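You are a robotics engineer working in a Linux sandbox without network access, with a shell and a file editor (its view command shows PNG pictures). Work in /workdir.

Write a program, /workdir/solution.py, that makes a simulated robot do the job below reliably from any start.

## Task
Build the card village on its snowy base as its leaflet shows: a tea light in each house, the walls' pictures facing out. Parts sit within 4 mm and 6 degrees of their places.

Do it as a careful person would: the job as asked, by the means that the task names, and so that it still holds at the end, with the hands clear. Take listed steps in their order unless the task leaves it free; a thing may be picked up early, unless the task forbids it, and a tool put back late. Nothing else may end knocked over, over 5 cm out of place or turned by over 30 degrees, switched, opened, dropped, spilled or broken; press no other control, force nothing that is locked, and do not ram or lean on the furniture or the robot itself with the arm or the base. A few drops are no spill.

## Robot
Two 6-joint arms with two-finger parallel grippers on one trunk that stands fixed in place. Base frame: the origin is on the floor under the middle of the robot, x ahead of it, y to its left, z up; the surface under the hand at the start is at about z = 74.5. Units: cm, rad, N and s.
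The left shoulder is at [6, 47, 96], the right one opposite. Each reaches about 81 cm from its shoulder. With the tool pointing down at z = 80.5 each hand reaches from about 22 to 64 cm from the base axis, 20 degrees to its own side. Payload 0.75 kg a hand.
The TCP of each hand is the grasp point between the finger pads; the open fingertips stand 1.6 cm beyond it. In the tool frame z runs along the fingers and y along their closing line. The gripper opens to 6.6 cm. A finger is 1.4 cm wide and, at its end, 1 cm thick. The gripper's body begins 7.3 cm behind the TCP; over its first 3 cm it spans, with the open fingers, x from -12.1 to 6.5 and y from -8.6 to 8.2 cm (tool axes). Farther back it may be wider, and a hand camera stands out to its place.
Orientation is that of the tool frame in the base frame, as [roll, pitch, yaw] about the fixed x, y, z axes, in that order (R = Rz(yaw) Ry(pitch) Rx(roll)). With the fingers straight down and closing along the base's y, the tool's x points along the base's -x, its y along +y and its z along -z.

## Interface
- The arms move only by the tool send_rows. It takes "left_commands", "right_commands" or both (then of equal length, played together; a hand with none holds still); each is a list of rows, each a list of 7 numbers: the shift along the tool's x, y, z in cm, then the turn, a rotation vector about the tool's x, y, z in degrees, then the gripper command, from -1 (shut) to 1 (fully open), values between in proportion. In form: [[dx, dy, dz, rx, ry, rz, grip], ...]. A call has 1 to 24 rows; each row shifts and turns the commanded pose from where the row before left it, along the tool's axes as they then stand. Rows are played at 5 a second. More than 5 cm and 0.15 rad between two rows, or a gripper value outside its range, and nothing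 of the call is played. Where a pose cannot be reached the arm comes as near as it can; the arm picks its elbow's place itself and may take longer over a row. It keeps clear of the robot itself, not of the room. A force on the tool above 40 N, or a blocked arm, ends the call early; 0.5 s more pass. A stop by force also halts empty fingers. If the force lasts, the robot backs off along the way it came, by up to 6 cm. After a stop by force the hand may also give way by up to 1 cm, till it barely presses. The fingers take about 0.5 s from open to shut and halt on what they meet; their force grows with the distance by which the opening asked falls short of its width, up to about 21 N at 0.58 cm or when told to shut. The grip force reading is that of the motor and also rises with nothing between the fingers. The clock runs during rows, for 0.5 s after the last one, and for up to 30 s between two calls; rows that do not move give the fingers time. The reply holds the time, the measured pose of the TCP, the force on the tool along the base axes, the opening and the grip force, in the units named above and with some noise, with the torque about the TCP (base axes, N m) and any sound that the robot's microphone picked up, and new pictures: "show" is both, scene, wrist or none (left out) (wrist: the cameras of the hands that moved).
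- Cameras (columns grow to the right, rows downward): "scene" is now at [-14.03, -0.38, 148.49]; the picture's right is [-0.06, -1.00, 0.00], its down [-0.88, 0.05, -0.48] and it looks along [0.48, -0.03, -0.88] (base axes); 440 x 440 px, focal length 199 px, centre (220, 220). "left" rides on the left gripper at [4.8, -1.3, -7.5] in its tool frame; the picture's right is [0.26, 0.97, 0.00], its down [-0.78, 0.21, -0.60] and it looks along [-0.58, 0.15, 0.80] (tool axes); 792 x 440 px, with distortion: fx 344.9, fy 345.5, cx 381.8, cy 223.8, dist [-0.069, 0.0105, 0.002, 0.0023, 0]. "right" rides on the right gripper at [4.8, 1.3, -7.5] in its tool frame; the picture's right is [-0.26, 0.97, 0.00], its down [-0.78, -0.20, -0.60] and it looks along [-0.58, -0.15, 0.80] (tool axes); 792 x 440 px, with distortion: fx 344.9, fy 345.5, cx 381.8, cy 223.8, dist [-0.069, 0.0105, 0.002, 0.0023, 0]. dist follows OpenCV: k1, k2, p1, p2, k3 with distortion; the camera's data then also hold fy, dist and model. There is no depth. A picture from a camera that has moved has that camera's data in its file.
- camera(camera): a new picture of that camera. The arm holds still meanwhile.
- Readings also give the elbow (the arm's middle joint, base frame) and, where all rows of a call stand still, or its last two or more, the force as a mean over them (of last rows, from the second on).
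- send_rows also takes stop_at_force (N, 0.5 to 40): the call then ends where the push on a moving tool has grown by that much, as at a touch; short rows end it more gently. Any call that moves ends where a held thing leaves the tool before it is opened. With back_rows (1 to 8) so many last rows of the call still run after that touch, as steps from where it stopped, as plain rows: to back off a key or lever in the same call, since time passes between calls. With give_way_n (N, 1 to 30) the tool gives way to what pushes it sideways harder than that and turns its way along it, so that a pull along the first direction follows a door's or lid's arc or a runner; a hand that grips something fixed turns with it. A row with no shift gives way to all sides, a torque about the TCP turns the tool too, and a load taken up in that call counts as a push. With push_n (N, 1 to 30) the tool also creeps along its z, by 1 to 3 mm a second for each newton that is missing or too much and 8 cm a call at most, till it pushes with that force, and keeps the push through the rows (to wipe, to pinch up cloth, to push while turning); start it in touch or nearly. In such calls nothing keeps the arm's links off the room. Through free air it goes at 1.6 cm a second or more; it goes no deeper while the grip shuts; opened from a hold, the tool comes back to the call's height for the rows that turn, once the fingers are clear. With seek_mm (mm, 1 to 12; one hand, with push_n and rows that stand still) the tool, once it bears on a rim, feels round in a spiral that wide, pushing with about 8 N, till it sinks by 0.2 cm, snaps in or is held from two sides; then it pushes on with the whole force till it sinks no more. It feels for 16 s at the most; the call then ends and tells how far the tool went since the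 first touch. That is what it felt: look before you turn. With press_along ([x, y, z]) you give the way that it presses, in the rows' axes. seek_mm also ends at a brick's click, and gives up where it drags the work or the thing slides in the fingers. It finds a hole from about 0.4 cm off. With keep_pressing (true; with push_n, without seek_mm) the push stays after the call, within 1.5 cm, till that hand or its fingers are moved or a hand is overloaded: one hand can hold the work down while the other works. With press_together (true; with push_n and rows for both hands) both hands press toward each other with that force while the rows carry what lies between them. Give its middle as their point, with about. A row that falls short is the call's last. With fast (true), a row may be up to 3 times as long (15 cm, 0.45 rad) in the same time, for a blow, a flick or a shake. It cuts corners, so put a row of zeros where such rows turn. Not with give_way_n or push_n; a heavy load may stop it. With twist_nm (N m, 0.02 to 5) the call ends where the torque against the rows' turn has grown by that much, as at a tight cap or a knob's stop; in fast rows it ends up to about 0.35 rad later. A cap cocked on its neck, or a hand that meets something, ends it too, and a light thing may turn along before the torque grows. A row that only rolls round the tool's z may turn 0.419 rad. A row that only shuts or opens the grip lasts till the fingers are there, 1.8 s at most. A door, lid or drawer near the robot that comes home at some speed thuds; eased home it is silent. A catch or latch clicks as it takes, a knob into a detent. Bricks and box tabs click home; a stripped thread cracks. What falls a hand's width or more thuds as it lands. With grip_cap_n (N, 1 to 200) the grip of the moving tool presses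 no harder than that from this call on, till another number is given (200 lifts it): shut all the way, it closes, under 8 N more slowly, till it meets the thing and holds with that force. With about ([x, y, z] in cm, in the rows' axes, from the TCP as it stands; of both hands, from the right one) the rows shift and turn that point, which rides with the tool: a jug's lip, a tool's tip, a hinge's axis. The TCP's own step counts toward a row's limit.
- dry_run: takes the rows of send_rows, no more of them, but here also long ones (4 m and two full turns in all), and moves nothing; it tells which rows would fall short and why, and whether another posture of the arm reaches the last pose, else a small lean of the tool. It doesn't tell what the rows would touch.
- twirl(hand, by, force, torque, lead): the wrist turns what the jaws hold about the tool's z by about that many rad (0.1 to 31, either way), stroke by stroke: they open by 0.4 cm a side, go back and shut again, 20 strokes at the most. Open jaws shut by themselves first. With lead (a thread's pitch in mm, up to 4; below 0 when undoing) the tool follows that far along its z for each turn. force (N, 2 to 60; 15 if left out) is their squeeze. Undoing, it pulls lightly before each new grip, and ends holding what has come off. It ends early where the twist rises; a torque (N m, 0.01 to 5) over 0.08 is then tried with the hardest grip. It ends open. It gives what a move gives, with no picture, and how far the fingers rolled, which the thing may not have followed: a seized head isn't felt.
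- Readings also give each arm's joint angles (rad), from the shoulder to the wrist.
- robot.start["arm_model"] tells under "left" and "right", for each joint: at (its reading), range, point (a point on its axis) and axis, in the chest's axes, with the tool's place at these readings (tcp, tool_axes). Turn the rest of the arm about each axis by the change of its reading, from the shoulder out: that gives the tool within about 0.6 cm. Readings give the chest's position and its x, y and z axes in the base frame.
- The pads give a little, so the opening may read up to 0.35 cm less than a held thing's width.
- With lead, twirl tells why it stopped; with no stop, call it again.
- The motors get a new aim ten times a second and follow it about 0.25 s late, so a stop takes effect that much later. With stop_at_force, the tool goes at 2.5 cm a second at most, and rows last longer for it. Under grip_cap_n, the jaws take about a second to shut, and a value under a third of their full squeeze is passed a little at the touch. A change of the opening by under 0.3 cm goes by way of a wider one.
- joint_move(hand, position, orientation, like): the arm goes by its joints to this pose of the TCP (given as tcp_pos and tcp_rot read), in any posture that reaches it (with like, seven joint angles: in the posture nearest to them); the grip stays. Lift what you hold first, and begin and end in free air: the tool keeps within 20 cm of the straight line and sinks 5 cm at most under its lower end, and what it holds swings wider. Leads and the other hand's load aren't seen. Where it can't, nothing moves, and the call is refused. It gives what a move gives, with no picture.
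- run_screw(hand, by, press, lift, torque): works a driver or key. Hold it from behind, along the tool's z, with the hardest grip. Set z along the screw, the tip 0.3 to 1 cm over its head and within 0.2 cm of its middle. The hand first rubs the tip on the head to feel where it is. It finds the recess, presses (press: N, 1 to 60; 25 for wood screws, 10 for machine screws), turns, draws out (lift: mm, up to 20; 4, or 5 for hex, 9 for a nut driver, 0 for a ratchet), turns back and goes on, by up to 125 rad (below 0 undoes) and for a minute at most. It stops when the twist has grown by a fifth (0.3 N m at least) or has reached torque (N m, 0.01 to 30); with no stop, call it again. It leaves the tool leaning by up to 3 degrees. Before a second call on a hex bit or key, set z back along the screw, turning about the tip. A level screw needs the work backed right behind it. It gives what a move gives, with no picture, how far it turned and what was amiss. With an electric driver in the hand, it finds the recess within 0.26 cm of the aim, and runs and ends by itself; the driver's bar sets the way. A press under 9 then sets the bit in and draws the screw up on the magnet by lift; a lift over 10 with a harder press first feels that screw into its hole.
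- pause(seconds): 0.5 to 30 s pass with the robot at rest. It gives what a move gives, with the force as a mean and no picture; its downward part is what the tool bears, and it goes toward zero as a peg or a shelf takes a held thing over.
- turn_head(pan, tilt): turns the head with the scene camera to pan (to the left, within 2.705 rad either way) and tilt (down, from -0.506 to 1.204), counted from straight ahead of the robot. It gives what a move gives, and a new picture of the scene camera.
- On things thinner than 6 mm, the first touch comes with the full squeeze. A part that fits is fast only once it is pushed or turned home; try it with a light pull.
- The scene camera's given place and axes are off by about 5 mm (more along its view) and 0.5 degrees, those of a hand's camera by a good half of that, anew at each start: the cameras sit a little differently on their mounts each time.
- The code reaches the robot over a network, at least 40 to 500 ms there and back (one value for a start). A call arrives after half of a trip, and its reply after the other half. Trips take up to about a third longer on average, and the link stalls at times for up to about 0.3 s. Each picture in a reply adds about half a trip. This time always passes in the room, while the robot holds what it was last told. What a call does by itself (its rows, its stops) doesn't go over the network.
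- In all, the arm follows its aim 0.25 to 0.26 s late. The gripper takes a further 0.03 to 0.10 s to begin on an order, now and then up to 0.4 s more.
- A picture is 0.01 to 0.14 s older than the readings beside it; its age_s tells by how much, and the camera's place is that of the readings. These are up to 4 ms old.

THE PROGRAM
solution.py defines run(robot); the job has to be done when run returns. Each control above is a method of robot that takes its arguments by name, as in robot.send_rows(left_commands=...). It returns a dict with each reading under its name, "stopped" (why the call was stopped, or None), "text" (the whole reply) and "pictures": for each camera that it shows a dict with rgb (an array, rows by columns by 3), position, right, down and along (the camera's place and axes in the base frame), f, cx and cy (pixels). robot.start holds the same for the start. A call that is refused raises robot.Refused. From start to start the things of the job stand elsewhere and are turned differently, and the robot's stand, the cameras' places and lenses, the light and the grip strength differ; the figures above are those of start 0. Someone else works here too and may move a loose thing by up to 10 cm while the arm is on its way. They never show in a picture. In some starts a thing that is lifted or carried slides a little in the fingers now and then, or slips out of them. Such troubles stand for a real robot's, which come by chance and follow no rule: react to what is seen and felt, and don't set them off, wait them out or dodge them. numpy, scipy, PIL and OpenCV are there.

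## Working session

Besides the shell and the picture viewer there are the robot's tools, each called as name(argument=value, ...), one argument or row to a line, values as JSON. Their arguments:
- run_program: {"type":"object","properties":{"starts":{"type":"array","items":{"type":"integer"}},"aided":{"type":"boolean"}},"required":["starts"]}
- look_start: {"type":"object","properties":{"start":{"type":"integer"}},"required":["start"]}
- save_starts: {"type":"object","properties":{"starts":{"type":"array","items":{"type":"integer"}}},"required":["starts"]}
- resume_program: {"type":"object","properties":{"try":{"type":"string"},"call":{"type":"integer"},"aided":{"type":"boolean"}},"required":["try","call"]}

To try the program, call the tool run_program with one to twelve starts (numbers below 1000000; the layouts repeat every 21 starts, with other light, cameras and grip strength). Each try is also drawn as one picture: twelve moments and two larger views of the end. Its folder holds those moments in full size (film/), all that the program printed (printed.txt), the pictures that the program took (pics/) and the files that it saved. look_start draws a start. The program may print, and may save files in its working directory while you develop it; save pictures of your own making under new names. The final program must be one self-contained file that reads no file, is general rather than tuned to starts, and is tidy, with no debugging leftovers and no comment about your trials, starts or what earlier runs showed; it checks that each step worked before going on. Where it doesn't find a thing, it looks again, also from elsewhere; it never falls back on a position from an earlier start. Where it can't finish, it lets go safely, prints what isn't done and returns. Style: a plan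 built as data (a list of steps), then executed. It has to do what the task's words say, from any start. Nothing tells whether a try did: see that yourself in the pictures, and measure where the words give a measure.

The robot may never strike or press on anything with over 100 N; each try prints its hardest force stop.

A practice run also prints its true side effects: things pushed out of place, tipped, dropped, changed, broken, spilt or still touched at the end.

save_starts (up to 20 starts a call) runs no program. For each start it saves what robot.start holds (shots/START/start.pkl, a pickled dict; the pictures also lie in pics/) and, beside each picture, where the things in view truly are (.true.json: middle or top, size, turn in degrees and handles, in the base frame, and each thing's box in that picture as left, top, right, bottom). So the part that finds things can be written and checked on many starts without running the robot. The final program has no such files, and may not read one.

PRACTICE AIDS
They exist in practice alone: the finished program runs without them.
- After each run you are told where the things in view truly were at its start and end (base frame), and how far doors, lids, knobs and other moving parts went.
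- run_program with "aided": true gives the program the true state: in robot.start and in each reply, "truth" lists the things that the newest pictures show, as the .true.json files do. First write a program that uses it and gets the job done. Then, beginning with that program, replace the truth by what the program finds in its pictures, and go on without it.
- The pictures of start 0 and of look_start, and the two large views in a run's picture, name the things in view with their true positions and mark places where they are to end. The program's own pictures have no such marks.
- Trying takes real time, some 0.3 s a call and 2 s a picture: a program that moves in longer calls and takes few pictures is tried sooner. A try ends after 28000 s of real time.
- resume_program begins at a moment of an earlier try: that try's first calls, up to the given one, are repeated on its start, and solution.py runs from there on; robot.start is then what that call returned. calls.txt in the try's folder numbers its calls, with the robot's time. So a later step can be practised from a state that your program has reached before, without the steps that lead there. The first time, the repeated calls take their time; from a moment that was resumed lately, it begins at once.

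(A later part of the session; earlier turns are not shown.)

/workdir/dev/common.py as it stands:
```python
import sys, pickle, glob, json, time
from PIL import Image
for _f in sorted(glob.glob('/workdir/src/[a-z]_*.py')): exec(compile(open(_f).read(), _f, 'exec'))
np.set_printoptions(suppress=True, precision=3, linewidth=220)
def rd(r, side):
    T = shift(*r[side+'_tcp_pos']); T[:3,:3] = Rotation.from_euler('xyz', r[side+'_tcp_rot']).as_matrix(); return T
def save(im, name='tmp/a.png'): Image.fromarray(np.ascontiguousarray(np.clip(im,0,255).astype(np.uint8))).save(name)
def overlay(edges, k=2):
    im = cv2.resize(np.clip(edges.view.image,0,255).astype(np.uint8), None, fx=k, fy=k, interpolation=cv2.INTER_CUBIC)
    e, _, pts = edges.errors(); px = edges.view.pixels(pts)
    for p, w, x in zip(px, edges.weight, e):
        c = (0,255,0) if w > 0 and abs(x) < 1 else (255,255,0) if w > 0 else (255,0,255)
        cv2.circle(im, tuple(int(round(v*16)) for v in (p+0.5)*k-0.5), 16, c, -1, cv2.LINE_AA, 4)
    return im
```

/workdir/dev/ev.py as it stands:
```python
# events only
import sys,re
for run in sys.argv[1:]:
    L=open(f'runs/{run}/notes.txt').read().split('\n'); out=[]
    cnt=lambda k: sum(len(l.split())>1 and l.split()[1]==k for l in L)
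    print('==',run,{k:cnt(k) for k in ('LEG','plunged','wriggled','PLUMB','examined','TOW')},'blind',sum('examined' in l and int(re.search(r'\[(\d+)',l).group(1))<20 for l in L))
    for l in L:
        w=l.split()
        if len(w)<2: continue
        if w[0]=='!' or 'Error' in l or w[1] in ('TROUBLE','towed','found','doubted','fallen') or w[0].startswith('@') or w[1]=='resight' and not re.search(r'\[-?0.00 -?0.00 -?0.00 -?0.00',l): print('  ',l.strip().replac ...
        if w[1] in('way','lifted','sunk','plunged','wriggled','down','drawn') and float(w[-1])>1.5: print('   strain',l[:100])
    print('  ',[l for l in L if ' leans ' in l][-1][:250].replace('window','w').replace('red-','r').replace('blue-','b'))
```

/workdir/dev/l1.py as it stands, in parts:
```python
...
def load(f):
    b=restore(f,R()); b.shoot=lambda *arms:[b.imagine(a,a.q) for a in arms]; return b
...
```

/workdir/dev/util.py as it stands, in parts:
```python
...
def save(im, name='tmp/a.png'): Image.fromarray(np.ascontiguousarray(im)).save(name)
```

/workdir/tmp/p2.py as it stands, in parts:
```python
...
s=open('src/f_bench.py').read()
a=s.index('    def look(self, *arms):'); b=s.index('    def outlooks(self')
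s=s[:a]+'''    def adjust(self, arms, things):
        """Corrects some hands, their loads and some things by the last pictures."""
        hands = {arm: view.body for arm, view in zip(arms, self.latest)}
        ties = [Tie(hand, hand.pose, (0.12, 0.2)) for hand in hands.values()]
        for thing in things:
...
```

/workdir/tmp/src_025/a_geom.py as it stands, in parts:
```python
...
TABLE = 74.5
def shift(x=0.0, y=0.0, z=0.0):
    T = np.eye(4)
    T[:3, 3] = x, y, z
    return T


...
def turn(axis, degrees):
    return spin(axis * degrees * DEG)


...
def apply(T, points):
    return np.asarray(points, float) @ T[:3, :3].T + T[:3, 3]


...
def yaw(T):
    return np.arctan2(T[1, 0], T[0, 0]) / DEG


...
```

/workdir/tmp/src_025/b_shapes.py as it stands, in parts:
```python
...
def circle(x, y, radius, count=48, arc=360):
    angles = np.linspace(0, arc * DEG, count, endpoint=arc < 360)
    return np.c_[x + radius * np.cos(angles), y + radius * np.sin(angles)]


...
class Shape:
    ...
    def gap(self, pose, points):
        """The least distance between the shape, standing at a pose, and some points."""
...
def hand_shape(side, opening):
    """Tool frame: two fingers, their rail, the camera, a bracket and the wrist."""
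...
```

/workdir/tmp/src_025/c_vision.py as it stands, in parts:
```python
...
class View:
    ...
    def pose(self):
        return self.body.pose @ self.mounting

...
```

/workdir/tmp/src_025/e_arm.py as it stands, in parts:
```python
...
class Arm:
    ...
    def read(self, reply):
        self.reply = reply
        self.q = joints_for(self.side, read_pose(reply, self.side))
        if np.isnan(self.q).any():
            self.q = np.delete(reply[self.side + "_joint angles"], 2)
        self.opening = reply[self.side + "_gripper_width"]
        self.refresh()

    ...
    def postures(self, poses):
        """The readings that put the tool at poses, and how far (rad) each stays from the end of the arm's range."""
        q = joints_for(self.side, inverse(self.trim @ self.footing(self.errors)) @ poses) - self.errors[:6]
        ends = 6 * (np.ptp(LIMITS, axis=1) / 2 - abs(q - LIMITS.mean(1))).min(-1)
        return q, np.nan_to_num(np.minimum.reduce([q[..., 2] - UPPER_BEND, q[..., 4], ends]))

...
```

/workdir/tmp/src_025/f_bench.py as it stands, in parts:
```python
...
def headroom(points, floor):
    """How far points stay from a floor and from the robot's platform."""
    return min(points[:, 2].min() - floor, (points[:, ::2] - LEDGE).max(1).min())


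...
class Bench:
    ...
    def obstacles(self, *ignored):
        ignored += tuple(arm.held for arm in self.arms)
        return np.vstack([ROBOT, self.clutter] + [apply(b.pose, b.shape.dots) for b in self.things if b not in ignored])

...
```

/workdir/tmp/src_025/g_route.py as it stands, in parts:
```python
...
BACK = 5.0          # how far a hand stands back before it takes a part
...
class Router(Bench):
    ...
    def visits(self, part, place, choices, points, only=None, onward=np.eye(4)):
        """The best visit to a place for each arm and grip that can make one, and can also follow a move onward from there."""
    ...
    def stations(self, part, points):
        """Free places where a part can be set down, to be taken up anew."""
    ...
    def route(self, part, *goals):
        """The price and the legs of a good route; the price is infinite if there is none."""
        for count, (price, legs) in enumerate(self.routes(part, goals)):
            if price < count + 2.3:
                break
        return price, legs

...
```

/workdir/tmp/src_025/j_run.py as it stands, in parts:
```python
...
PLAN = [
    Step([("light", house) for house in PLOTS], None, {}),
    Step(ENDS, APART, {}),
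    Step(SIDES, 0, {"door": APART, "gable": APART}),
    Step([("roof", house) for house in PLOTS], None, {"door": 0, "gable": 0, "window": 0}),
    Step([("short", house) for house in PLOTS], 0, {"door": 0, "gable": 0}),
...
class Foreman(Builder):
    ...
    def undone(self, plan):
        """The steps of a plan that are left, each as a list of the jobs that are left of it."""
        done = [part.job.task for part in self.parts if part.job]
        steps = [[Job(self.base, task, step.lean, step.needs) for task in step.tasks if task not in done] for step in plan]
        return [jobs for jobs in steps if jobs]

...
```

run_program(
  starts=[135,138,139,140,142,143,145,148],
)

```text
start 135: the program ran to its end; ended at 2482 s after 900 calls; force stops 0; side effects: none; picture: runs/026_start135/film.png
truly, at the start (base frame, cm): village base middle [38.8, 1.8, 75.4], turned -85.0 degrees; battery tea light middle [28.5, 25.2, 76.3], turned 40.0 degrees; snowy roof middle [39.4, 26.5, 77.5], turned 89.0 degrees; door wall middle [50.9, -2.4, 79.6], turned -91.0 degrees; gable wall middle [57.2, 3.9, 79.6], turned -91.0 degrees; window wall middle [51.1, 22.8, 78.0], turned -91.0 degrees; window wall middle [50.8, -19.2, 78.0], turned -91.0 degrees; battery tea light middle [30.0, -24.3, 76.3], turned 30.0 degrees; snowy roof middle [42.5, -21.0, 77.5], turned -101.0 degrees; door wall middle [57.3, 20.7, 80.6], turned -91.0 degrees; gable wall middle [57.0, -12.9, 80.6], turned -91.0 degrees; window wall middle [57.1, -4.5, 79.0], turned -91.0 degrees; window wall middle [51.0, 6.0, 79.0], turned -91.0 degrees; short fir half middle [51.1, 14.4, 78.5], turned -91.0 degrees; tall fir half middle [57.2, 12.3, 79.7], turned -91.0 degrees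; short fir half middle [50.8, -10.8, 78.5], turned -91.0 degrees
truly, at the end (base frame, cm): village base middle [38.7, 1.8, 75.4], turned -85.0 degrees; snowy roof middle [39.5, 6.7, 83.3], turned -86.0 degrees; door wall middle [36.6, 6.5, 79.6], turned -85.0 degrees; gable wall middle [42.5, 7.0, 79.6], turned 95.0 degrees; window wall middle [39.2, 9.7, 78.0], turned -175.0 degrees; snowy roof middle [40.5, -3.0, 85.3], turned -86.0 degrees; door wall middle [37.4, -3.2, 80.6], turned -85.0 degrees; short fir half middle [35.4, 14.2, 78.5], turned -85.0 degrees; tall fir half middle [35.4, 14.2, 80.6], turned -175.0 degrees; short fir half middle [37.7, -10.9, 78.5], turned -85.0 degrees; tall fir half middle [37.7, -10.9, 80.6], turned -174.0 degrees; hook-backed envelope middle [37.2, -31.8, 75.9], turned -90.0 degrees; envelope rest middle [41.5, -31.8, 75.1], turned 0.0 degrees; folded red t-shirt middle [45.2, 43.5, 77.6], turned -89.0 degrees; hook-backed envelope middle [45.8, -31.8, 75.9], turned -90.0 degrees; scored flipbook cover middle [42.0, -43.0, 75.1], turned to 6.9 degrees (shut 90.0, open 0.0)
truly, parts that move: scored flipbook cover turns from 90 (shut) to 0 (open) degrees: 6.9 at the start, 6.9 to 6.9 on the way, 6.9 at the end
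The village is built.
calls 900 real 3676 pic 404 move 2477 cpu 469 MB 313

start 138: the program ran to its end; ended at 3037 s after 986 calls; force stops 0; side effects: none; picture: runs/026_start138/film.png
truly, at the start (base frame, cm): village base middle [35.8, -3.8, 75.4], turned -101.0 degrees; battery tea light middle [27.0, 20.8, 76.3], turned -178.0 degrees; snowy roof middle [38.9, 20.3, 77.5], turned 76.0 degrees; door wall middle [48.6, -3.6, 79.6], turned -92.0 degrees; gable wall middle [55.0, 2.6, 79.6], turned -92.0 degrees; window wall middle [49.3, 21.6, 78.0], turned -92.0 degrees; window wall middle [48.1, -20.4, 78.0], turned -92.0 degrees; battery tea light middle [69.9, -22.5, 76.3], turned 95.0 degrees; snowy roof middle [33.8, -27.7, 77.5], turned 3.0 degrees; door wall middle [55.4, 19.4, 80.6], turned -92.0 degrees; gable wall middle [54.5, -14.2, 80.6], turned -92.0 degrees; window wall middle [54.7, -5.8, 79.0], turned -92.0 degrees; window wall middle [48.8, 4.8, 79.0], turned -92.0 degrees; short fir half middle [49.0, 13.2, 78.5], turned -92.0 degrees; tall fir half middle [55.2, 11.0, 79.7], turned -92.0 degrees; short fir half middle [48.3, -12.0, 78.5], turned -92.0 degrees
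truly, at the end (base frame, cm): village base middle [35.8, -3.8, 75.4], turned -101.0 degrees; snowy roof middle [37.9, 0.8, 83.3], turned 79.0 degrees; door wall middle [35.0, 1.4, 79.6], turned -101.0 degrees; gable wall middle [40.8, 0.3, 79.6], turned 79.0 degrees; window wall middle [38.4, 3.7, 78.0], turned 169.0 degrees; snowy roof middle [36.1, -8.9, 85.3], turned 80.0 degrees; door wall middle [33.1, -8.4, 80.6], turned -100.0 degrees; gable wall middle [39.0, -9.4, 80.6], turned 80.0 degrees; window wall middle [36.6, -6.0, 79.0], turned 170.0 degrees; short fir half middle [35.8, 8.9, 78.5], turned -101.0 degrees; tall fir half middle [35.8, 8.9, 80.6], turned 170.0 degrees; short fir half middle [31.3, -15.8, 78.5], turned -101.0 degrees; tall fir half middle [31.4, -15.8, 80.6], turned -10.0 degrees; hook-backed envelope middle [37.2, -36.8, 75.9], turned -90.0 degrees; folded red t-shirt middle [45.2, 38.5, 77.6], turned -89.0 degrees; envelope rest middle [41.5, -36.8, 75.1], turned 0.0 degrees
Setback: the blue window is not seen in the fingers.
The village is built.
calls 986 real 4270 pic 482 move 2980 cpu 485 MB 312

start 139: the program ran to its end; ended at 2676 s after 960 calls; force stops 0; side effects: none; picture: runs/026_start139/film.png
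truly, at the start (base frame, cm): village base middle [33.5, -12.9, 75.4], turned -88.0 degrees; battery tea light middle [45.3, -15.8, 76.3], turned 146.0 degrees; snowy roof middle [42.5, 10.4, 77.5], turned -85.0 degrees; door wall middle [54.3, -14.8, 79.6], turned -89.0 degrees; gable wall middle [60.4, -8.4, 79.6], turned -89.0 degrees; window wall middle [54.0, 10.4, 78.0], turned -89.0 degrees; window wall middle [54.5, -31.6, 78.0], turned -89.0 degrees; battery tea light middle [32.3, -37.4, 76.3], turned 34.0 degrees; snowy roof middle [45.5, -36.7, 77.5], turned -94.0 degrees; door wall middle [60.2, 8.4, 80.6], turned -89.0 degrees; gable wall middle [60.6, -25.2, 80.6], turned -89.0 degrees; window wall middle [60.5, -16.8, 79.0], turned -89.0 degrees; window wall middle [54.2, -6.4, 79.0], turned -89.0 degrees; short fir half middle [54.1, 2.0, 78.5], turned -89.0 degrees; tall fir half middle [60.3, 0.0, 79.7], turned -89.0 degrees; short fir half middle [54.4, -23.2, 78.5], turned -89.0 degrees
truly, at the end (base frame, cm): village base middle [33.4, -12.9, 75.4], turned -88.0 degrees; snowy roof middle [34.4, -8.0, 83.3], turned 92.0 degrees; door wall middle [31.5, -8.1, 79.6], turned -88.0 degrees; gable wall middle [37.4, -7.9, 79.6], turned 92.0 degrees; window wall middle [34.4, -5.1, 78.0], turned -178.0 degrees; snowy roof middle [34.7, -17.8, 85.3], turned 92.0 degrees; door wall middle [31.9, -17.9, 80.6], turned -88.0 degrees; gable wall middle [37.8, -17.7, 80.6], turned 92.0 degrees; window wall middle [34.9, -20.7, 79.0], turned 3.0 degrees; window wall middle [34.7, -14.8, 79.0], turned -178.0 degrees; short fir half middle [30.8, -0.4, 78.5], turned -88.0 degrees; tall fir half middle [30.8, -0.4, 80.6], turned 2.0 degrees; short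 fir half middle [31.8, -25.6, 78.5], turned 92.0 degrees; tall fir half middle [31.8, -25.5, 80.6], turned -177.0 degrees; folded red t-shirt middle [45.2, 28.5, 77.6], turned -89.0 degrees; hook-backed envelope middle [37.2, -46.8, 75.9], turned -90.0 degrees
Setback: the light is not where it was.
Setback: the tall has slid in the fingers.
The village is built.
calls 960 real 4202 pic 434 move 2719 cpu 669 MB 314

start 140: the program ran to its end; ended at 2751 s after 922 calls; force stops 0; side effects: none; picture: runs/026_start140/film.png
truly, at the start (base frame, cm): village base middle [34.1, 9.5, 75.4], turned -87.0 degrees; battery tea light middle [31.9, 31.2, 76.3], turned -104.0 degrees; snowy roof middle [42.2, 31.2, 77.5], turned -90.0 degrees; door wall middle [51.3, 1.1, 79.6], turned -90.0 degrees; gable wall middle [57.5, 7.5, 79.6], turned -90.0 degrees; window wall middle [51.4, 26.3, 78.0], turned -90.0 degrees; window wall middle [51.2, -15.7, 78.0], turned -90.0 degrees; battery tea light middle [44.9, -0.8, 76.3], turned -31.0 degrees; snowy roof middle [41.0, -16.5, 77.5], turned -67.0 degrees; door wall middle [57.6, 24.3, 80.6], turned -90.0 degrees; gable wall middle [57.5, -9.3, 80.6], turned -90.0 degrees; window wall middle [57.5, -0.9, 79.0], turned -90.0 degrees; window wall middle [51.3, 9.5, 79.0], turned -90.0 degrees; short fir half middle [51.3, 17.9, 78.5], turned -90.0 degrees; tall fir half middle [57.5, 15.9, 79.7], turned -90.0 degrees; short fir half middle [51.3, -7.3, 78.5], turned -90.0 degrees
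truly, at the end (base frame, cm): village base middle [33.9, 9.7, 75.4], turned -87.0 degrees; snowy roof middle [34.6, 14.7, 83.3], turned 94.0 degrees; door wall middle [31.8, 14.5, 79.6], turned -87.0 degrees; gable wall middle [37.7, 14.9, 79.6], turned 94.0 degrees; window wall middle [34.6, 17.6, 78.0], turned -176.0 degrees; window wall middle [35.0, 11.7, 78.0], turned 3.0 degrees; snowy roof middle [35.5, 4.9, 85.3], turned 94.0 degrees; door wall middle [32.4, 4.7, 80.6], turned -87.0 degrees; gable wall middle [38.3, 5.1, 80.6], turned 93.0 degrees; window wall middle [35.5, 1.9, 79.0], turned 3.0 degrees; window wall middle [35.2, 7.8, 79.0], turned -177.0 degrees; short fir half middle [31.0, 22.1, 78.5], turned -87.0 degrees; tall fir half middle [31.0, 22.1, 80.6], turned 4.0 degrees; short fir half middle [32.4, -3.0, 78.5], turned -86.0 degrees; tall fir half middle [32.5, -2.9, 80.6], turned -176.0 degrees; hook-backed envelope middle [37.2, -26.8, 75.9], turned -90.0 degrees
The village is built.
calls 922 real 3985 pic 442 move 2710 cpu 488 MB 313

start 142: the program ran to its end; ended at 2879 s after 1040 calls; force stops 0; side effects: none; picture: runs/026_start142/film.png
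truly, at the start (base frame, cm): village base middle [32.7, 5.0, 75.4], turned -90.0 degrees; battery tea light middle [37.1, 26.5, 76.3], turned -72.0 degrees; snowy roof middle [66.9, 18.0, 77.5], turned -174.0 degrees; door wall middle [51.9, -0.2, 79.6], turned -90.0 degrees; gable wall middle [58.1, 6.2, 79.6], turned -90.0 degrees; window wall middle [51.9, 25.0, 78.0], turned -90.0 degrees; window wall middle [51.9, -17.0, 78.0], turned -90.0 degrees; battery tea light middle [31.2, -19.5, 76.3], turned 94.0 degrees; snowy roof middle [42.4, -17.7, 77.5], turned 7.0 degrees; door wall middle [58.1, 23.0, 80.6], turned -90.0 degrees; gable wall middle [58.1, -10.6, 80.6], turned -90.0 degrees; window wall middle [58.1, -2.2, 79.0], turned -90.0 degrees; window wall middle [51.9, 8.2, 79.0], turned -90.0 degrees; short fir half middle [51.9, 16.6, 78.5], turned -90.0 degrees; tall fir half middle [58.1, 14.6, 79.7], turned -90.0 degrees; short fir half middle [51.9, -8.6, 78.5], turned -90.0 degrees
truly, at the end (base frame, cm): village base middle [32.6, 5.0, 75.4], turned -90.0 degrees; snowy roof middle [33.8, 9.9, 83.3], turned 91.0 degrees; door wall middle [30.8, 9.9, 79.6], turned -89.0 degrees; gable wall middle [36.7, 10.0, 79.6], turned 91.0 degrees; window wall middle [33.7, 12.9, 78.0], turned -180.0 degrees; snowy roof middle [33.9, 0.2, 85.3], turned -90.0 degrees; door wall middle [30.9, 0.2, 80.6], turned -90.0 degrees; gable wall middle [36.8, 0.2, 80.6], turned 90.0 degrees; window wall middle [33.8, 3.1, 79.0], turned -180.0 degrees; short fir half middle [30.3, 17.6, 78.5], turned -90.0 degrees; tall fir half middle [30.4, 17.6, 80.6], turned 180.0 degrees; short fir half middle [30.5, -7.5, 78.5], turned -90.0 degrees; tall fir half middle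 [30.6, -7.5, 80.6], turned 1.0 degrees; hook-backed envelope middle [37.2, -31.8, 75.9], turned -90.0 degrees; envelope rest middle [41.5, -31.8, 75.1], turned 0.0 degrees; folded red t-shirt middle [45.2, 43.5, 77.6], turned -89.0 degrees
Setback: the light is not where it was.
The village is built.
calls 1040 real 4296 pic 457 move 2814 cpu 680 MB 312

start 143: the program ran to its end; ended at 1771 s after 627 calls; force stops 0; side effects: none; picture: runs/026_start143/film.png
truly, at the start (base frame, cm): village base middle [33.9, 5.0, 75.4], turned -91.0 degrees; battery tea light middle [29.6, 29.8, 76.3], turned -67.0 degrees; snowy roof middle [42.0, 27.9, 77.5], turned -85.0 degrees; door wall middle [51.9, 4.8, 79.6], turned -90.0 degrees; gable wall middle [58.1, 11.2, 79.6], turned -90.0 degrees; window wall middle [51.9, 30.0, 78.0], turned -90.0 degrees; window wall middle [51.9, -12.0, 78.0], turned -90.0 degrees; battery tea light middle [44.8, 10.6, 76.3], turned 61.0 degrees; snowy roof middle [66.1, -14.2, 77.5], turned -163.0 degrees; door wall middle [58.1, 28.0, 80.6], turned -90.0 degrees; gable wall middle [58.1, -5.6, 80.6], turned -90.0 degrees; window wall middle [58.1, 2.8, 79.0], turned -90.0 degrees; window wall middle [51.9, 13.2, 79.0], turned -90.0 degrees; short fir half middle [51.9, 21.6, 78.5], turned -90.0 degrees; tall fir half middle [58.1, 19.6, 79.7], turned -90.0 degrees; short fir half middle [51.9, -3.6, 78.5], turned -90.0 degrees
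truly, at the end (base frame, cm): village base middle [33.9, 4.8, 75.4], turned -91.0 degrees; snowy roof middle [42.0, 27.9, 77.5], turned -85.0 degrees; door wall middle [32.2, 9.8, 79.6], turned -91.0 degrees; gable wall middle [38.1, 9.7, 79.6], turned 89.0 degrees; window wall middle [35.1, 6.8, 78.0], turned -1.0 degrees; snowy roof middle [66.1, -14.2, 77.5], turned -163.0 degrees; door wall middle [32.1, -0.1, 80.6], turned -91.0 degrees; gable wall middle [38.0, -0.1, 80.6], turned 89.0 degrees; window wall middle [34.9, -3.0, 79.0], turned -1.0 degrees; window wall middle [35.0, 2.9, 79.0], turned 179.0 degrees; short fir half middle [51.8, 21.7, 78.5], turned -90.0 degrees; tall fir half middle [57.9, 19.7, 79.7], turned -90.0 degrees; short fir half middle [51.8, -3.5, 78.5], turned -90.0 degrees; tall fir half middle [58.0, -13.9, 79.7], turned -90.0 degrees; hook-backed envelope middle [37.2, -26.8, 75.9], turned -90.0 degrees; scored flipbook cover middle [42.0, -38.0, 75.1], turned to 6.9 degrees (shut 90.0, open 0.0)
truly, parts that move: scored flipbook cover turns from 90 (shut) to 0 (open) degrees: 6.9 at the start, 6.9 to 6.9 on the way, 6.9 at the end
Setback: no hand can bring the next parts to their places.
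Setback: no hand can bring the next parts to their places.
Setback: no hand can bring the next parts to their places.
Setback: no hand can bring the next parts to their places.
Setback: no hand can bring the next parts to their places.
Setback: no hand can bring the next parts to their places.
Setback: no hand can bring the next parts to their places.
Setback: no hand can bring the next parts to their places.
Setback: no hand can bring the next parts to their places.
Setback: no hand can bring the next parts to their places.
Setback: no hand can bring the next parts to their places.
Setback: no hand can bring the next parts to their places.
Setback: no hand can bring the next parts to their places.
Setback: no hand can bring the next parts to their places.
Setback: no hand can bring the next parts to their places.
Setback: no hand can bring the next parts to their places.
Setback: no hand can bring the next parts to their places.
Setback: no hand can bring the next parts to their places.
Setback: no hand can bring the next parts to their places.
Setback: no hand can bring the next parts to their places.
Setback: no hand can bring the next parts to their places.
Setback: no hand can bring the next parts to their places.
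Setback: no hand can bring the next parts to their places.
Setback: no hand can bring the next parts to their places.
Setback: no hand can bring the next parts to their places.
Not done: the roof on the red side, the roof on the blue side, the short on the red side, the short on the blue side, the tall on the red side, the tall on the blue side.
calls 627 real 3701 pic 282 move 1687 cpu 1305 MB 313

start 145: the program ran to its end; ended at 2979 s after 996 calls; force stops 0; side effects: none; picture: runs/026_start145/film.png
truly, at the start (base frame, cm): village base middle [35.8, -2.7, 75.4], turned -88.0 degrees; battery tea light middle [27.1, 30.4, 76.3], turned 45.0 degrees; snowy roof middle [36.9, 20.9, 77.5], turned -73.0 degrees; door wall middle [51.6, -4.7, 79.6], turned -93.0 degrees; gable wall middle [58.1, 1.4, 79.6], turned -93.0 degrees; window wall middle [52.8, 20.5, 78.0], turned -93.0 degrees; window wall middle [50.7, -21.5, 78.0], turned -93.0 degrees; battery tea light middle [32.5, -24.2, 76.3], turned 83.0 degrees; snowy roof middle [42.7, -27.1, 77.5], turned -90.0 degrees; door wall middle [58.9, 18.2, 80.6], turned -93.0 degrees; gable wall middle [57.2, -15.4, 80.6], turned -93.0 degrees; window wall middle [57.7, -7.0, 79.0], turned -93.0 degrees; window wall middle [52.0, 3.7, 79.0], turned -93.0 degrees; short fir half middle [52.4, 12.1, 78.5], turned -93.0 degrees; tall fir half middle [58.5, 9.8, 79.7], turned -93.0 degrees; short fir half middle [51.1, -13.1, 78.5], turned -93.0 degrees
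truly, at the end (base frame, cm): village base middle [35.8, -2.6, 75.4], turned -88.0 degrees; snowy roof middle [36.7, 2.3, 83.3], turned 92.0 degrees; door wall middle [33.8, 2.2, 79.6], turned -87.0 degrees; gable wall middle [39.7, 2.4, 79.6], turned 92.0 degrees; window wall middle [36.6, 5.3, 78.0], turned -178.0 degrees; snowy roof middle [37.0, -7.4, 85.3], turned 92.0 degrees; door wall middle [34.2, -7.5, 80.6], turned -87.0 degrees; gable wall middle [40.1, -7.4, 80.6], turned 93.0 degrees; window wall middle [37.0, -4.5, 79.0], turned -178.0 degrees; short fir half middle [33.1, 9.8, 78.5], turned -88.0 degrees; tall fir half middle [33.1, 9.8, 80.6], turned -178.0 degrees; short fir half middle [34.1, -15.3, 78.5], turned 92.0 degrees; tall fir half middle [34.1, -15.3, 80.6], turned 3.0 degrees; hook-backed envelope middle [37.2, -36.8, 75.9], turned -90.0 degrees; folded red t-shirt middle [45.2, 38.5, 77.6], turned -89.0 degrees; envelope rest middle [41.5, -36.8, 75.1], turned 0.0 degrees
The village is built.
calls 996 real 4390 pic 440 move 2909 cpu 672 MB 311

start 148: the program ran to its end; ended at 2888 s after 990 calls; force stops 0; side effects: none; picture: runs/026_start148/film.png
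truly, at the start (base frame, cm): village base middle [37.0, 4.2, 75.4], turned -87.0 degrees; battery tea light middle [34.3, 27.0, 76.3], turned 174.0 degrees; snowy roof middle [42.2, 26.2, 77.5], turned -90.0 degrees; door wall middle [51.9, -0.2, 79.6], turned -90.0 degrees; gable wall middle [58.1, 6.2, 79.6], turned -90.0 degrees; window wall middle [51.9, 25.0, 78.0], turned -90.0 degrees; window wall middle [51.9, -17.0, 78.0], turned -90.0 degrees; snowy roof middle [36.9, -22.4, 77.5], turned 164.0 degrees; door wall middle [58.1, 23.0, 80.6], turned -90.0 degrees; gable wall middle [58.1, -10.6, 80.6], turned -90.0 degrees; window wall middle [58.1, -2.2, 79.0], turned -90.0 degrees; window wall middle [51.9, 8.2, 79.0], turned -90.0 degrees; short fir half middle [51.9, 16.6, 78.5], turned -90.0 degrees; tall fir half middle [58.1, 14.6, 79.7], turned -90.0 degrees; short fir half middle [51.9, -8.6, 78.5], turned -90.0 degrees; tall fir half middle [58.1, -19.0, 79.7], turned -90.0 degrees
truly, at the end (base frame, cm): village base middle [36.9, 4.2, 75.4], turned -87.0 degrees; snowy roof middle [37.9, 9.2, 83.3], turned 93.0 degrees; door wall middle [34.9, 9.1, 79.6], turned -87.0 degrees; gable wall middle [40.8, 9.4, 79.6], turned 93.0 degrees; window wall middle [37.7, 12.1, 78.0], turned -176.0 degrees; snowy roof middle [38.4, -0.6, 85.3], turned 93.0 degrees; door wall middle [35.5, -0.7, 80.6], turned -87.0 degrees; window wall middle [38.2, 2.3, 79.0], turned -177.0 degrees; short fir half middle [34.0, 16.6, 78.5], turned -87.0 degrees; tall fir half middle [34.1, 16.6, 80.6], turned -177.0 degrees; short fir half middle [35.4, -8.5, 78.5], turned -87.0 degrees; hook-backed envelope middle [37.2, -31.8, 75.9], turned -90.0 degrees; envelope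 rest middle [41.5, -31.8, 75.1], turned 0.0 degrees; folded red t-shirt middle [45.2, 43.5, 77.6], turned -89.0 degrees; hook-backed envelope middle [45.8, -31.8, 75.9], turned -90.0 degrees; scored flipbook cover middle [42.0, -43.0, 75.1], turned to 6.9 degrees (shut 90.0, open 0.0)
truly, parts that move: scored flipbook cover turns from 90 (shut) to 0 (open) degrees: 6.9 at the start, 6.9 to 6.9 on the way, 6.9 at the end
The village is built.
calls 990 real 4504 pic 448 move 2777 cpu 855 MB 313
```

```bash
cd /workdir; python dev/ev.py 026_start{135,138,139,140,142,143,145,148} | grep -v "no hand can bring" | uniq | cut -c1-260; cat dev/end.py
```

```text
== 026_start135 {'LEG': 20, 'plunged': 19, 'wriggled': 1, 'PLUMB': 3, 'examined': 18, 'TOW': 0} blind 0
   893 leans rw:0.2? short:0.2 bw:0.3 rdoor:-0.2 short:0.6 rw:0.3? bdoor:0.1 rgable:0.0 bw:-0.1 bgable:-0.1
== 026_start138 {'LEG': 20, 'plunged': 20, 'wriggled': 3, 'PLUMB': 5, 'examined': 25, 'TOW': 0} blind 0
   532 TROUBLE the blue window is not seen in the fingers
   @carry  @put  @lower  @insert  @check_load
   979 leans rw:0.1? short:0.5 bw:0.0 rdoor:-0.2 short:-0.1 rw:0.1 bdoor:0.0 rgable:0.0 bw:0.1 bgable:-0.4
== 026_start139 {'LEG': 21, 'plunged': 18, 'wriggled': 2, 'PLUMB': 4, 'examined': 14, 'TOW': 2} blind 0
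   139 doubted light 0 48
   139 TROUBLE the light is not where it was
   @carry  @take  @grasp  @reach_round
   144 found light [3.89 5.01 -0.00 -0.00 0.00 -6.65] [38.68 -37.74 74.50] [-0.00 -0.00 1.00]
   215 found rack [-0.02 0.23 -0.03 0.00 0.01 -1.27] [54.99 -14.24 75.87] [-0.00 0.00 1.00]
   215 towed [-0.25 0.16 -0.03 0.00 0.01 -1.39]
   strain 836 drawn 0.22 1.61
   846 found rack [-0.13 0.44 -0.01 0.00 0.00 -1.17] [54.09 -12.81 75.89] [-0.00 0.00 1.00]
   846 towed [-0.15 0.45 -0.01 0.00 0.00 -1.17]
   897 resight tall 44 166 149 [0.33 0.05 -0.56 0.40 -2.48 -1.00]
   898 TROUBLE the tall has slid in the fingers
   @carry  @put
   957 leans rw:0.1 short:0.1 bw:0.1 rdoor:0.0? short:0.1 rw:0.1 bdoor:-0.1 rgable:-0.1 bw:0.0 bgable:0.0
== 026_start140 {'LEG': 19, 'plunged': 17, 'wriggled': 0, 'PLUMB': 3, 'examined': 24, 'TOW': 0} blind 0
   915 leans rw:0.1? short:-0.1 bw:0.1 rdoor:0.1 short:0.3 rw:0.4? bdoor:-0.1 rgable:-0.1 bw:-0.0 bgable:-0.0
== 026_start142 {'LEG': 20, 'plunged': 20, 'wriggled': 4, 'PLUMB': 3, 'examined': 31, 'TOW': 1} blind 0
   102 doubted light 0 48
   102 TROUBLE the light is not where it was
   @carry  @take  @grasp  @reach_round
   105 found light [-5.62 4.88 -0.00 -0.00 0.00 3.02] [29.46 -26.67 74.50] [-0.00 -0.00 1.00]
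   403 found rack [-0.12 0.03 -0.00 -0.00 0.01 -1.04] [53.32 0.24 75.90] [-0.00 -0.00 1.00]
   403 towed [-0.46 -0.09 -0.00 -0.00 0.01 -0.95]
   1037 leans rw:0.1 short:-0.2 bw:0.4 rdoor:-0.0? short:-0.0 rw:0.1 bdoor:0.0 rgable:-0.0 bw:0.0? bgable:0.1
== 026_start143 {'LEG': 13, 'plunged': 14, 'wriggled': 0, 'PLUMB': 4, 'examined': 9, 'TOW': 0} blind 0
   @work  @advance
   620 leans rw:0.3 bw:0.4 rdoor:-0.1 rw:0.7 bdoor:0.0 rgable:-0.1 bw:0.6 bgable:-0.1
== 026_start145 {'LEG': 19, 'plunged': 17, 'wriggled': 1, 'PLUMB': 3, 'examined': 29, 'TOW': 1} blind 0
   strain 168 drawn 0.93 2.48
   179 found rack [0.02 0.06 -0.00 0.00 -0.00 -0.86] [54.52 -1.50 75.90] [0.00 0.00 1.00]
   179 towed [-0.19 0.49 -0.00 -0.00 -0.01 -0.82]
   993 leans rw:0.2 short:-0.4 bw:0.2 rdoor:-0.2? short:0.4 rw:0.1 bdoor:-0.0 rgable:-0.1 bw:-0.3? bgable:0.1
== 026_start148 {'LEG': 19, 'plunged': 17, 'wriggled': 0, 'PLUMB': 4, 'examined': 29, 'TOW': 1} blind 0
   strain 110 drawn 0.40 2.64
   150 found rack [0.07 -0.07 -0.04 -0.00 -0.00 -0.08] [51.05 2.59 75.86] [0.00 -0.00 1.00]
   150 towed [0.16 0.12 -0.04 -0.00 0.00 -0.30]
   984 leans rw:0.1 short:0.0 bw:0.1 rdoor:0.1 short:-0.1 rw:0.1 bdoor:0.0 rgable:0.2 bw:0.2 bgable:0.0
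# end.py: paste "truly, at the end" lines on stdin
import sys,re,numpy as np
exec(open('dev/common.py').read())
for line in sys.stdin:
    if 'middle' not in line: continue
    T=[(n.strip(),np.array(eval(c)),float(a)) for n,c,a in re.findall(r'([a-z \-]+) middle (\[[^\]]*\]), turned (-?[\d.]+)',line)]
    _,c,a=[t for t in T if t[0].endswith('village base')][0]; B=shift(*c[:2],TABLE+BOARD)@turn(Z,a); out=[]
    for n,c,t in T:
        p=apply(inverse(B),c); k=n.split()[0]; h='red' if p[0]<0 else 'blue'; x,y=PLOTS[h]
        want={'door':(x,y-2.95),'gable':(x,y+2.95),'window':(x+2.95*np.sign(p[0]-x),y),'snowy':(x,y),'battery':(x,y),'short':LAWNS[h],'tall':LAWNS[h]}.get(k)
        if want: out.append(f"{h[0]}{k[:4]}({p[0]-want[0]:.2f},{p[1]-want[1]:.2f},z{p[2]:.1f})")
    print(line[:3],*out)
```

```bash
cd /workdir; cat > tmp/p10.py <<'E'
exec(open('dev/l1.py').read().split("if __name__")[0])
f=sorted(glob.glob('runs/026_start143/trouble*.pkl'))[0]; b=load(f); b.__class__=Foreman
print(f,b.mishaps, b.base.pose[:3,3],b.rack.pose[:3,3])
jobs=b.undone(PLAN)[0]
for p in b.parts:
    if p.kind=='roof':
        pts=b.obstacles(p); v=b.visits(p,p.place,p.grips,pts)
        print(p.pose[:3,3],yaw(p.pose),'picks',[(k[0].side,k[1],round(x.price,2)) for k,x in v.items()][:20])
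        for j in jobs:
            w=b.visits(p,j.place,p.grips,pts); print('  ',j.house,'puts',collections.Counter(k[0].side for k in w),b.route(p,j.place)[0])
        st=b.stations(p,pts); print('   stations',[(s.pose[:2,3].round(),dict(collections.Counter(k[0].side for k in b.visits(p,s,p.grips,pts)))) for s in st])
import matplotlib; matplotlib.use('Agg'); import matplotlib.pyplot as plt
c=b.clutter; plt.figure(figsize=(12,7)); plt.scatter(-c[:,1],c[:,0],c=c[:,2],s=20); plt.colorbar(); plt.scatter(-b.litter[:,1],b.litter[:,0],c='k',s=2)
for t in b.things: d=apply(t.pose,t.shape.dots); plt.scatter(-d[:,1],d[:,0],s=1,c='r')
plt.axis('equal'); plt.savefig('tmp/a.png')
E
python tmp/p10.py; grep -E "schedule|TOW" runs/026_start143/notes.txt | head
```

```text
runs/026_start143/trouble0620.pkl [] [34.21  6.04 75.9 ] [55.2   9.24 75.9 ]
[42.45 29.22 74.49] 94.26869492017178 picks [('left', np.int64(11), 0.0), ('left', np.int64(13), 0.0), ('left', np.int64(15), 0.0), ('left', np.int64(17), 0.0), ('left', np.int64(18), 0.0), ('left', np.int64(19), 0.0), ('left', np.int64(20), 0.0), ('left', np.int64(21), 0.0), ('left', np.int64(22), 0.0), ('left', np.int64(23), 0.0), ('left', np.int64(24), 0.0), ('left', np.int64(25), 0.0), ('left', np.int64(26), 0.0), ('left', np.int64(27), 0.0), ('left', np.int64(28), 0.0), ('left', np.int64(29), 0.0), ('left', np.int64(30), 0.0), ('left', np.int64(31), 0.0), ('left', np.int64(32), 0.0), ('left', np.int64(33), 0.0)]
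   red puts Counter({'left': 51, 'right': 21}) 1.0
   blue puts Counter({'right': 54, 'left': 52}) 1.0
   stations [(array([45., 12.]), {'left': 35, 'right': 6}), (array([30., 31.]), {'left': 49}), (array([42., 29.]), {'left': 49}), (array([30., 36.]), {'left': 44}), (array([37., 36.]), {'left': 45}), (array([37., 36.]), {'left': 43}), (array([30., 28.]), {'left': 50}), (array([37., 28.]), {'left': 37}), (array([37., 28.]), {'left': 40}), (array([ 36., -16.]), {'left': 2, 'right': 45})]
[ 66.6  -13.14  74.48] 15.78889936655797 picks []
   red puts Counter({'left': 50, 'right': 21}) inf
   blue puts Counter({'right': 54, 'left': 52}) inf
   stations [(array([45., 12.]), {'left': 34, 'right': 6}), (array([30., 31.]), {'left': 41}), (array([ 66., -13.]), {}), (array([30., 36.]), {'left': 44}), (array([30., 28.]), {'left': 41}), (array([ 36., -16.]), {'left': 2, 'right': 45})]
90 schedule ['light:1.5', 'light:1.6']
144 schedule ['blue door:1.0', 'red door:1.1', 'red gable:1.3', 'blue gable:2.5']
321 schedule ['blue window:1.0', 'blue window:2.8', 'red window:1.2', 'red window:3.5']
620 schedule None
620 schedule None
620 schedule None
620 schedule None
620 schedule None
620 schedule None
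620 schedule NoneTraceback (most recent call last):
  File "/workdir/tmp/p10.py", line 12, in <module>
    import matplotlib; matplotlib.use('Agg'); import matplotlib.pyplot as plt
    ^^^^^^^^^^^^^^^^^
ModuleNotFoundError: No module named 'matplotlib'
```

```bash
cd /workdir; cat > tmp/p10.py <<'E'
exec(open('dev/l1.py').read().split("if __name__")[0])
f=sorted(glob.glob('runs/026_start143/trouble*.pkl'))[0]; b=load(f); b.__class__=Foreman
p=[p for p in b.parts if p.kind=='roof'][1]; pts=b.obstacles(p)
for arm in b.arms:
  for ang in (0,180):
    for i,g in enumerate(p.grips):
        T=p.pose@turn(Z,ang)@g.pose; tools=np.array([T,T@shift(z=-BACK),shift(z=2.6)@T]); q,e=arm.postures(tools)
        if e.min()>0.1:
            h=hand_shape(arm.side,3.0)
            print(arm.side,ang,i,'tilt',-70+5*(i//2),'side',i%2,'ease',e.round(2),'gap things',[ (t.name,round(h.gap(T,apply(t.pose,t.shape.dots)),1)) for t in b.things if t is not p and h.gap(T,apply(t.pose,t.shape.dots))<1],'clutter',[round(h.gap(t,b.clutter),1) for t in tools],'head',round(headroom(apply(T,h.corners),TABLE-0.6),1))
im=np.full((600,1100,3),255,np.uint8); px=lambda v:(int(550-v[1]*8),int(800-v[0]*8))
for c in sorted(b.clutter,key=lambda c:c[2]): cv2.circle(im,px(c),5,tuple(map(int,cv2.applyColorMap(np.uint8([[(c[2]-TABLE)*8]]),cv2.COLORMAP_JET)[0,0][::-1])),-1)
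for t in b.things:
    for d in apply(t.pose,t.shape.dots): cv2.circle(im,px(d),1,(0,0,0),-1)
save(im)
E
python tmp/p10.py; ls runs/026_start143/film | head -20
```

```text
right 0 38 tilt 25 side 0 ease [0.28 0.57 0.28] gap things [('tall', 0.3)] clutter [0.3, 0.7, 0.2] head 4.9
right 0 40 tilt 30 side 0 ease [0.56 0.78 0.55] gap things [('tall', 0.0)] clutter [0.3, 0.7, 0.3] head 4.8
right 0 42 tilt 35 side 0 ease [0.63 0.61 0.68] gap things [('tall', -0.0)] clutter [0.3, 1.3, 0.3] head 4.8
right 0 44 tilt 40 side 0 ease [0.48 0.45 0.53] gap things [('tall', -0.1)] clutter [0.3, 1.7, 0.3] head 4.8
right 0 46 tilt 45 side 0 ease [0.35 0.32 0.39] gap things [('tall', -0.7)] clutter [0.3, 2.2, 0.3] head 4.8
right 0 48 tilt 50 side 0 ease [0.25 0.24 0.28] gap things [('tall', -1.1)] clutter [0.2, 2.2, 0.3] head 4.7
right 0 50 tilt 55 side 0 ease [0.23 0.26 0.23] gap things [('tall', -1.2)] clutter [0.1, 2.2, 0.3] head 4.7
right 0 52 tilt 60 side 0 ease [0.28 0.35 0.27] gap things [('tall', -1.2)] clutter [0.1, 2.2, 0.4] head 3.8
right 0 54 tilt 65 side 0 ease [0.38 0.47 0.36] gap things [('rack', 0.9), ('tall', -1.1)] clutter [0.1, 2.7, 0.6] head 2.9
right 0 56 tilt 70 side 0 ease [0.5  0.6  0.47] gap things [('rack', 0.5), ('tall', -0.9)] clutter [0.2, 3.1, 0.7] head 2.0
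right 180 0 tilt -70 side 0 ease [0.5  0.6  0.47] gap things [('rack', -1.7), ('tall', -0.9)] clutter [0.2, 2.1, 0.7] head -2.8
right 180 2 tilt -65 side 0 ease [0.38 0.47 0.36] gap things [('rack', -1.8), ('tall', -1.1)] clutter [0.1, 2.1, 0.6] head -1.5
right 180 4 tilt -60 side 0 ease [0.28 0.35 0.27] gap things [('rack', -1.6), ('tall', -1.2)] clutter [0.1, 2.1, 0.4] head -0.2
right 180 6 tilt -55 side 0 ease [0.23 0.26 0.23] gap things [('rack', -0.6), ('tall', -1.2)] clutter [0.1, 2.2, 0.3] head 1.1
right 180 8 tilt -50 side 0 ease [0.25 0.24 0.28] gap things [('rack', 0.4), ('tall', -1.1)] clutter [0.2, 2.2, 0.3] head 2.4
right 180 10 tilt -45 side 0 ease [0.35 0.32 0.39] gap things [('tall', -0.7)] clutter [0.3, 2.2, 0.3] head 3.8
right 180 12 tilt -40 side 0 ease [0.48 0.45 0.53] gap things [('tall', -0.0)] clutter [0.3, 1.7, 0.3] head 4.8
right 180 14 tilt -35 side 0 ease [0.63 0.61 0.68] gap things [('tall', 0.7)] clutter [0.3, 1.3, 0.3] head 4.8
right 180 16 tilt -30 side 0 ease [0.56 0.78 0.55] gap things [] clutter [0.3, 0.7, 0.3] head 4.8
right 180 18 tilt -25 side 0 ease [0.28 0.57 0.28] gap things [] clutter [0.3, 0.7, 0.2] head 4.9
00_0s.png
01_64s.png
02_102s.png
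03_167s.png
04_235s.png
05_394s.png
06_565s.png
07_832s.png
08_997s.png
09_1229s.png
10_1440s.png
11_1771s.png
```

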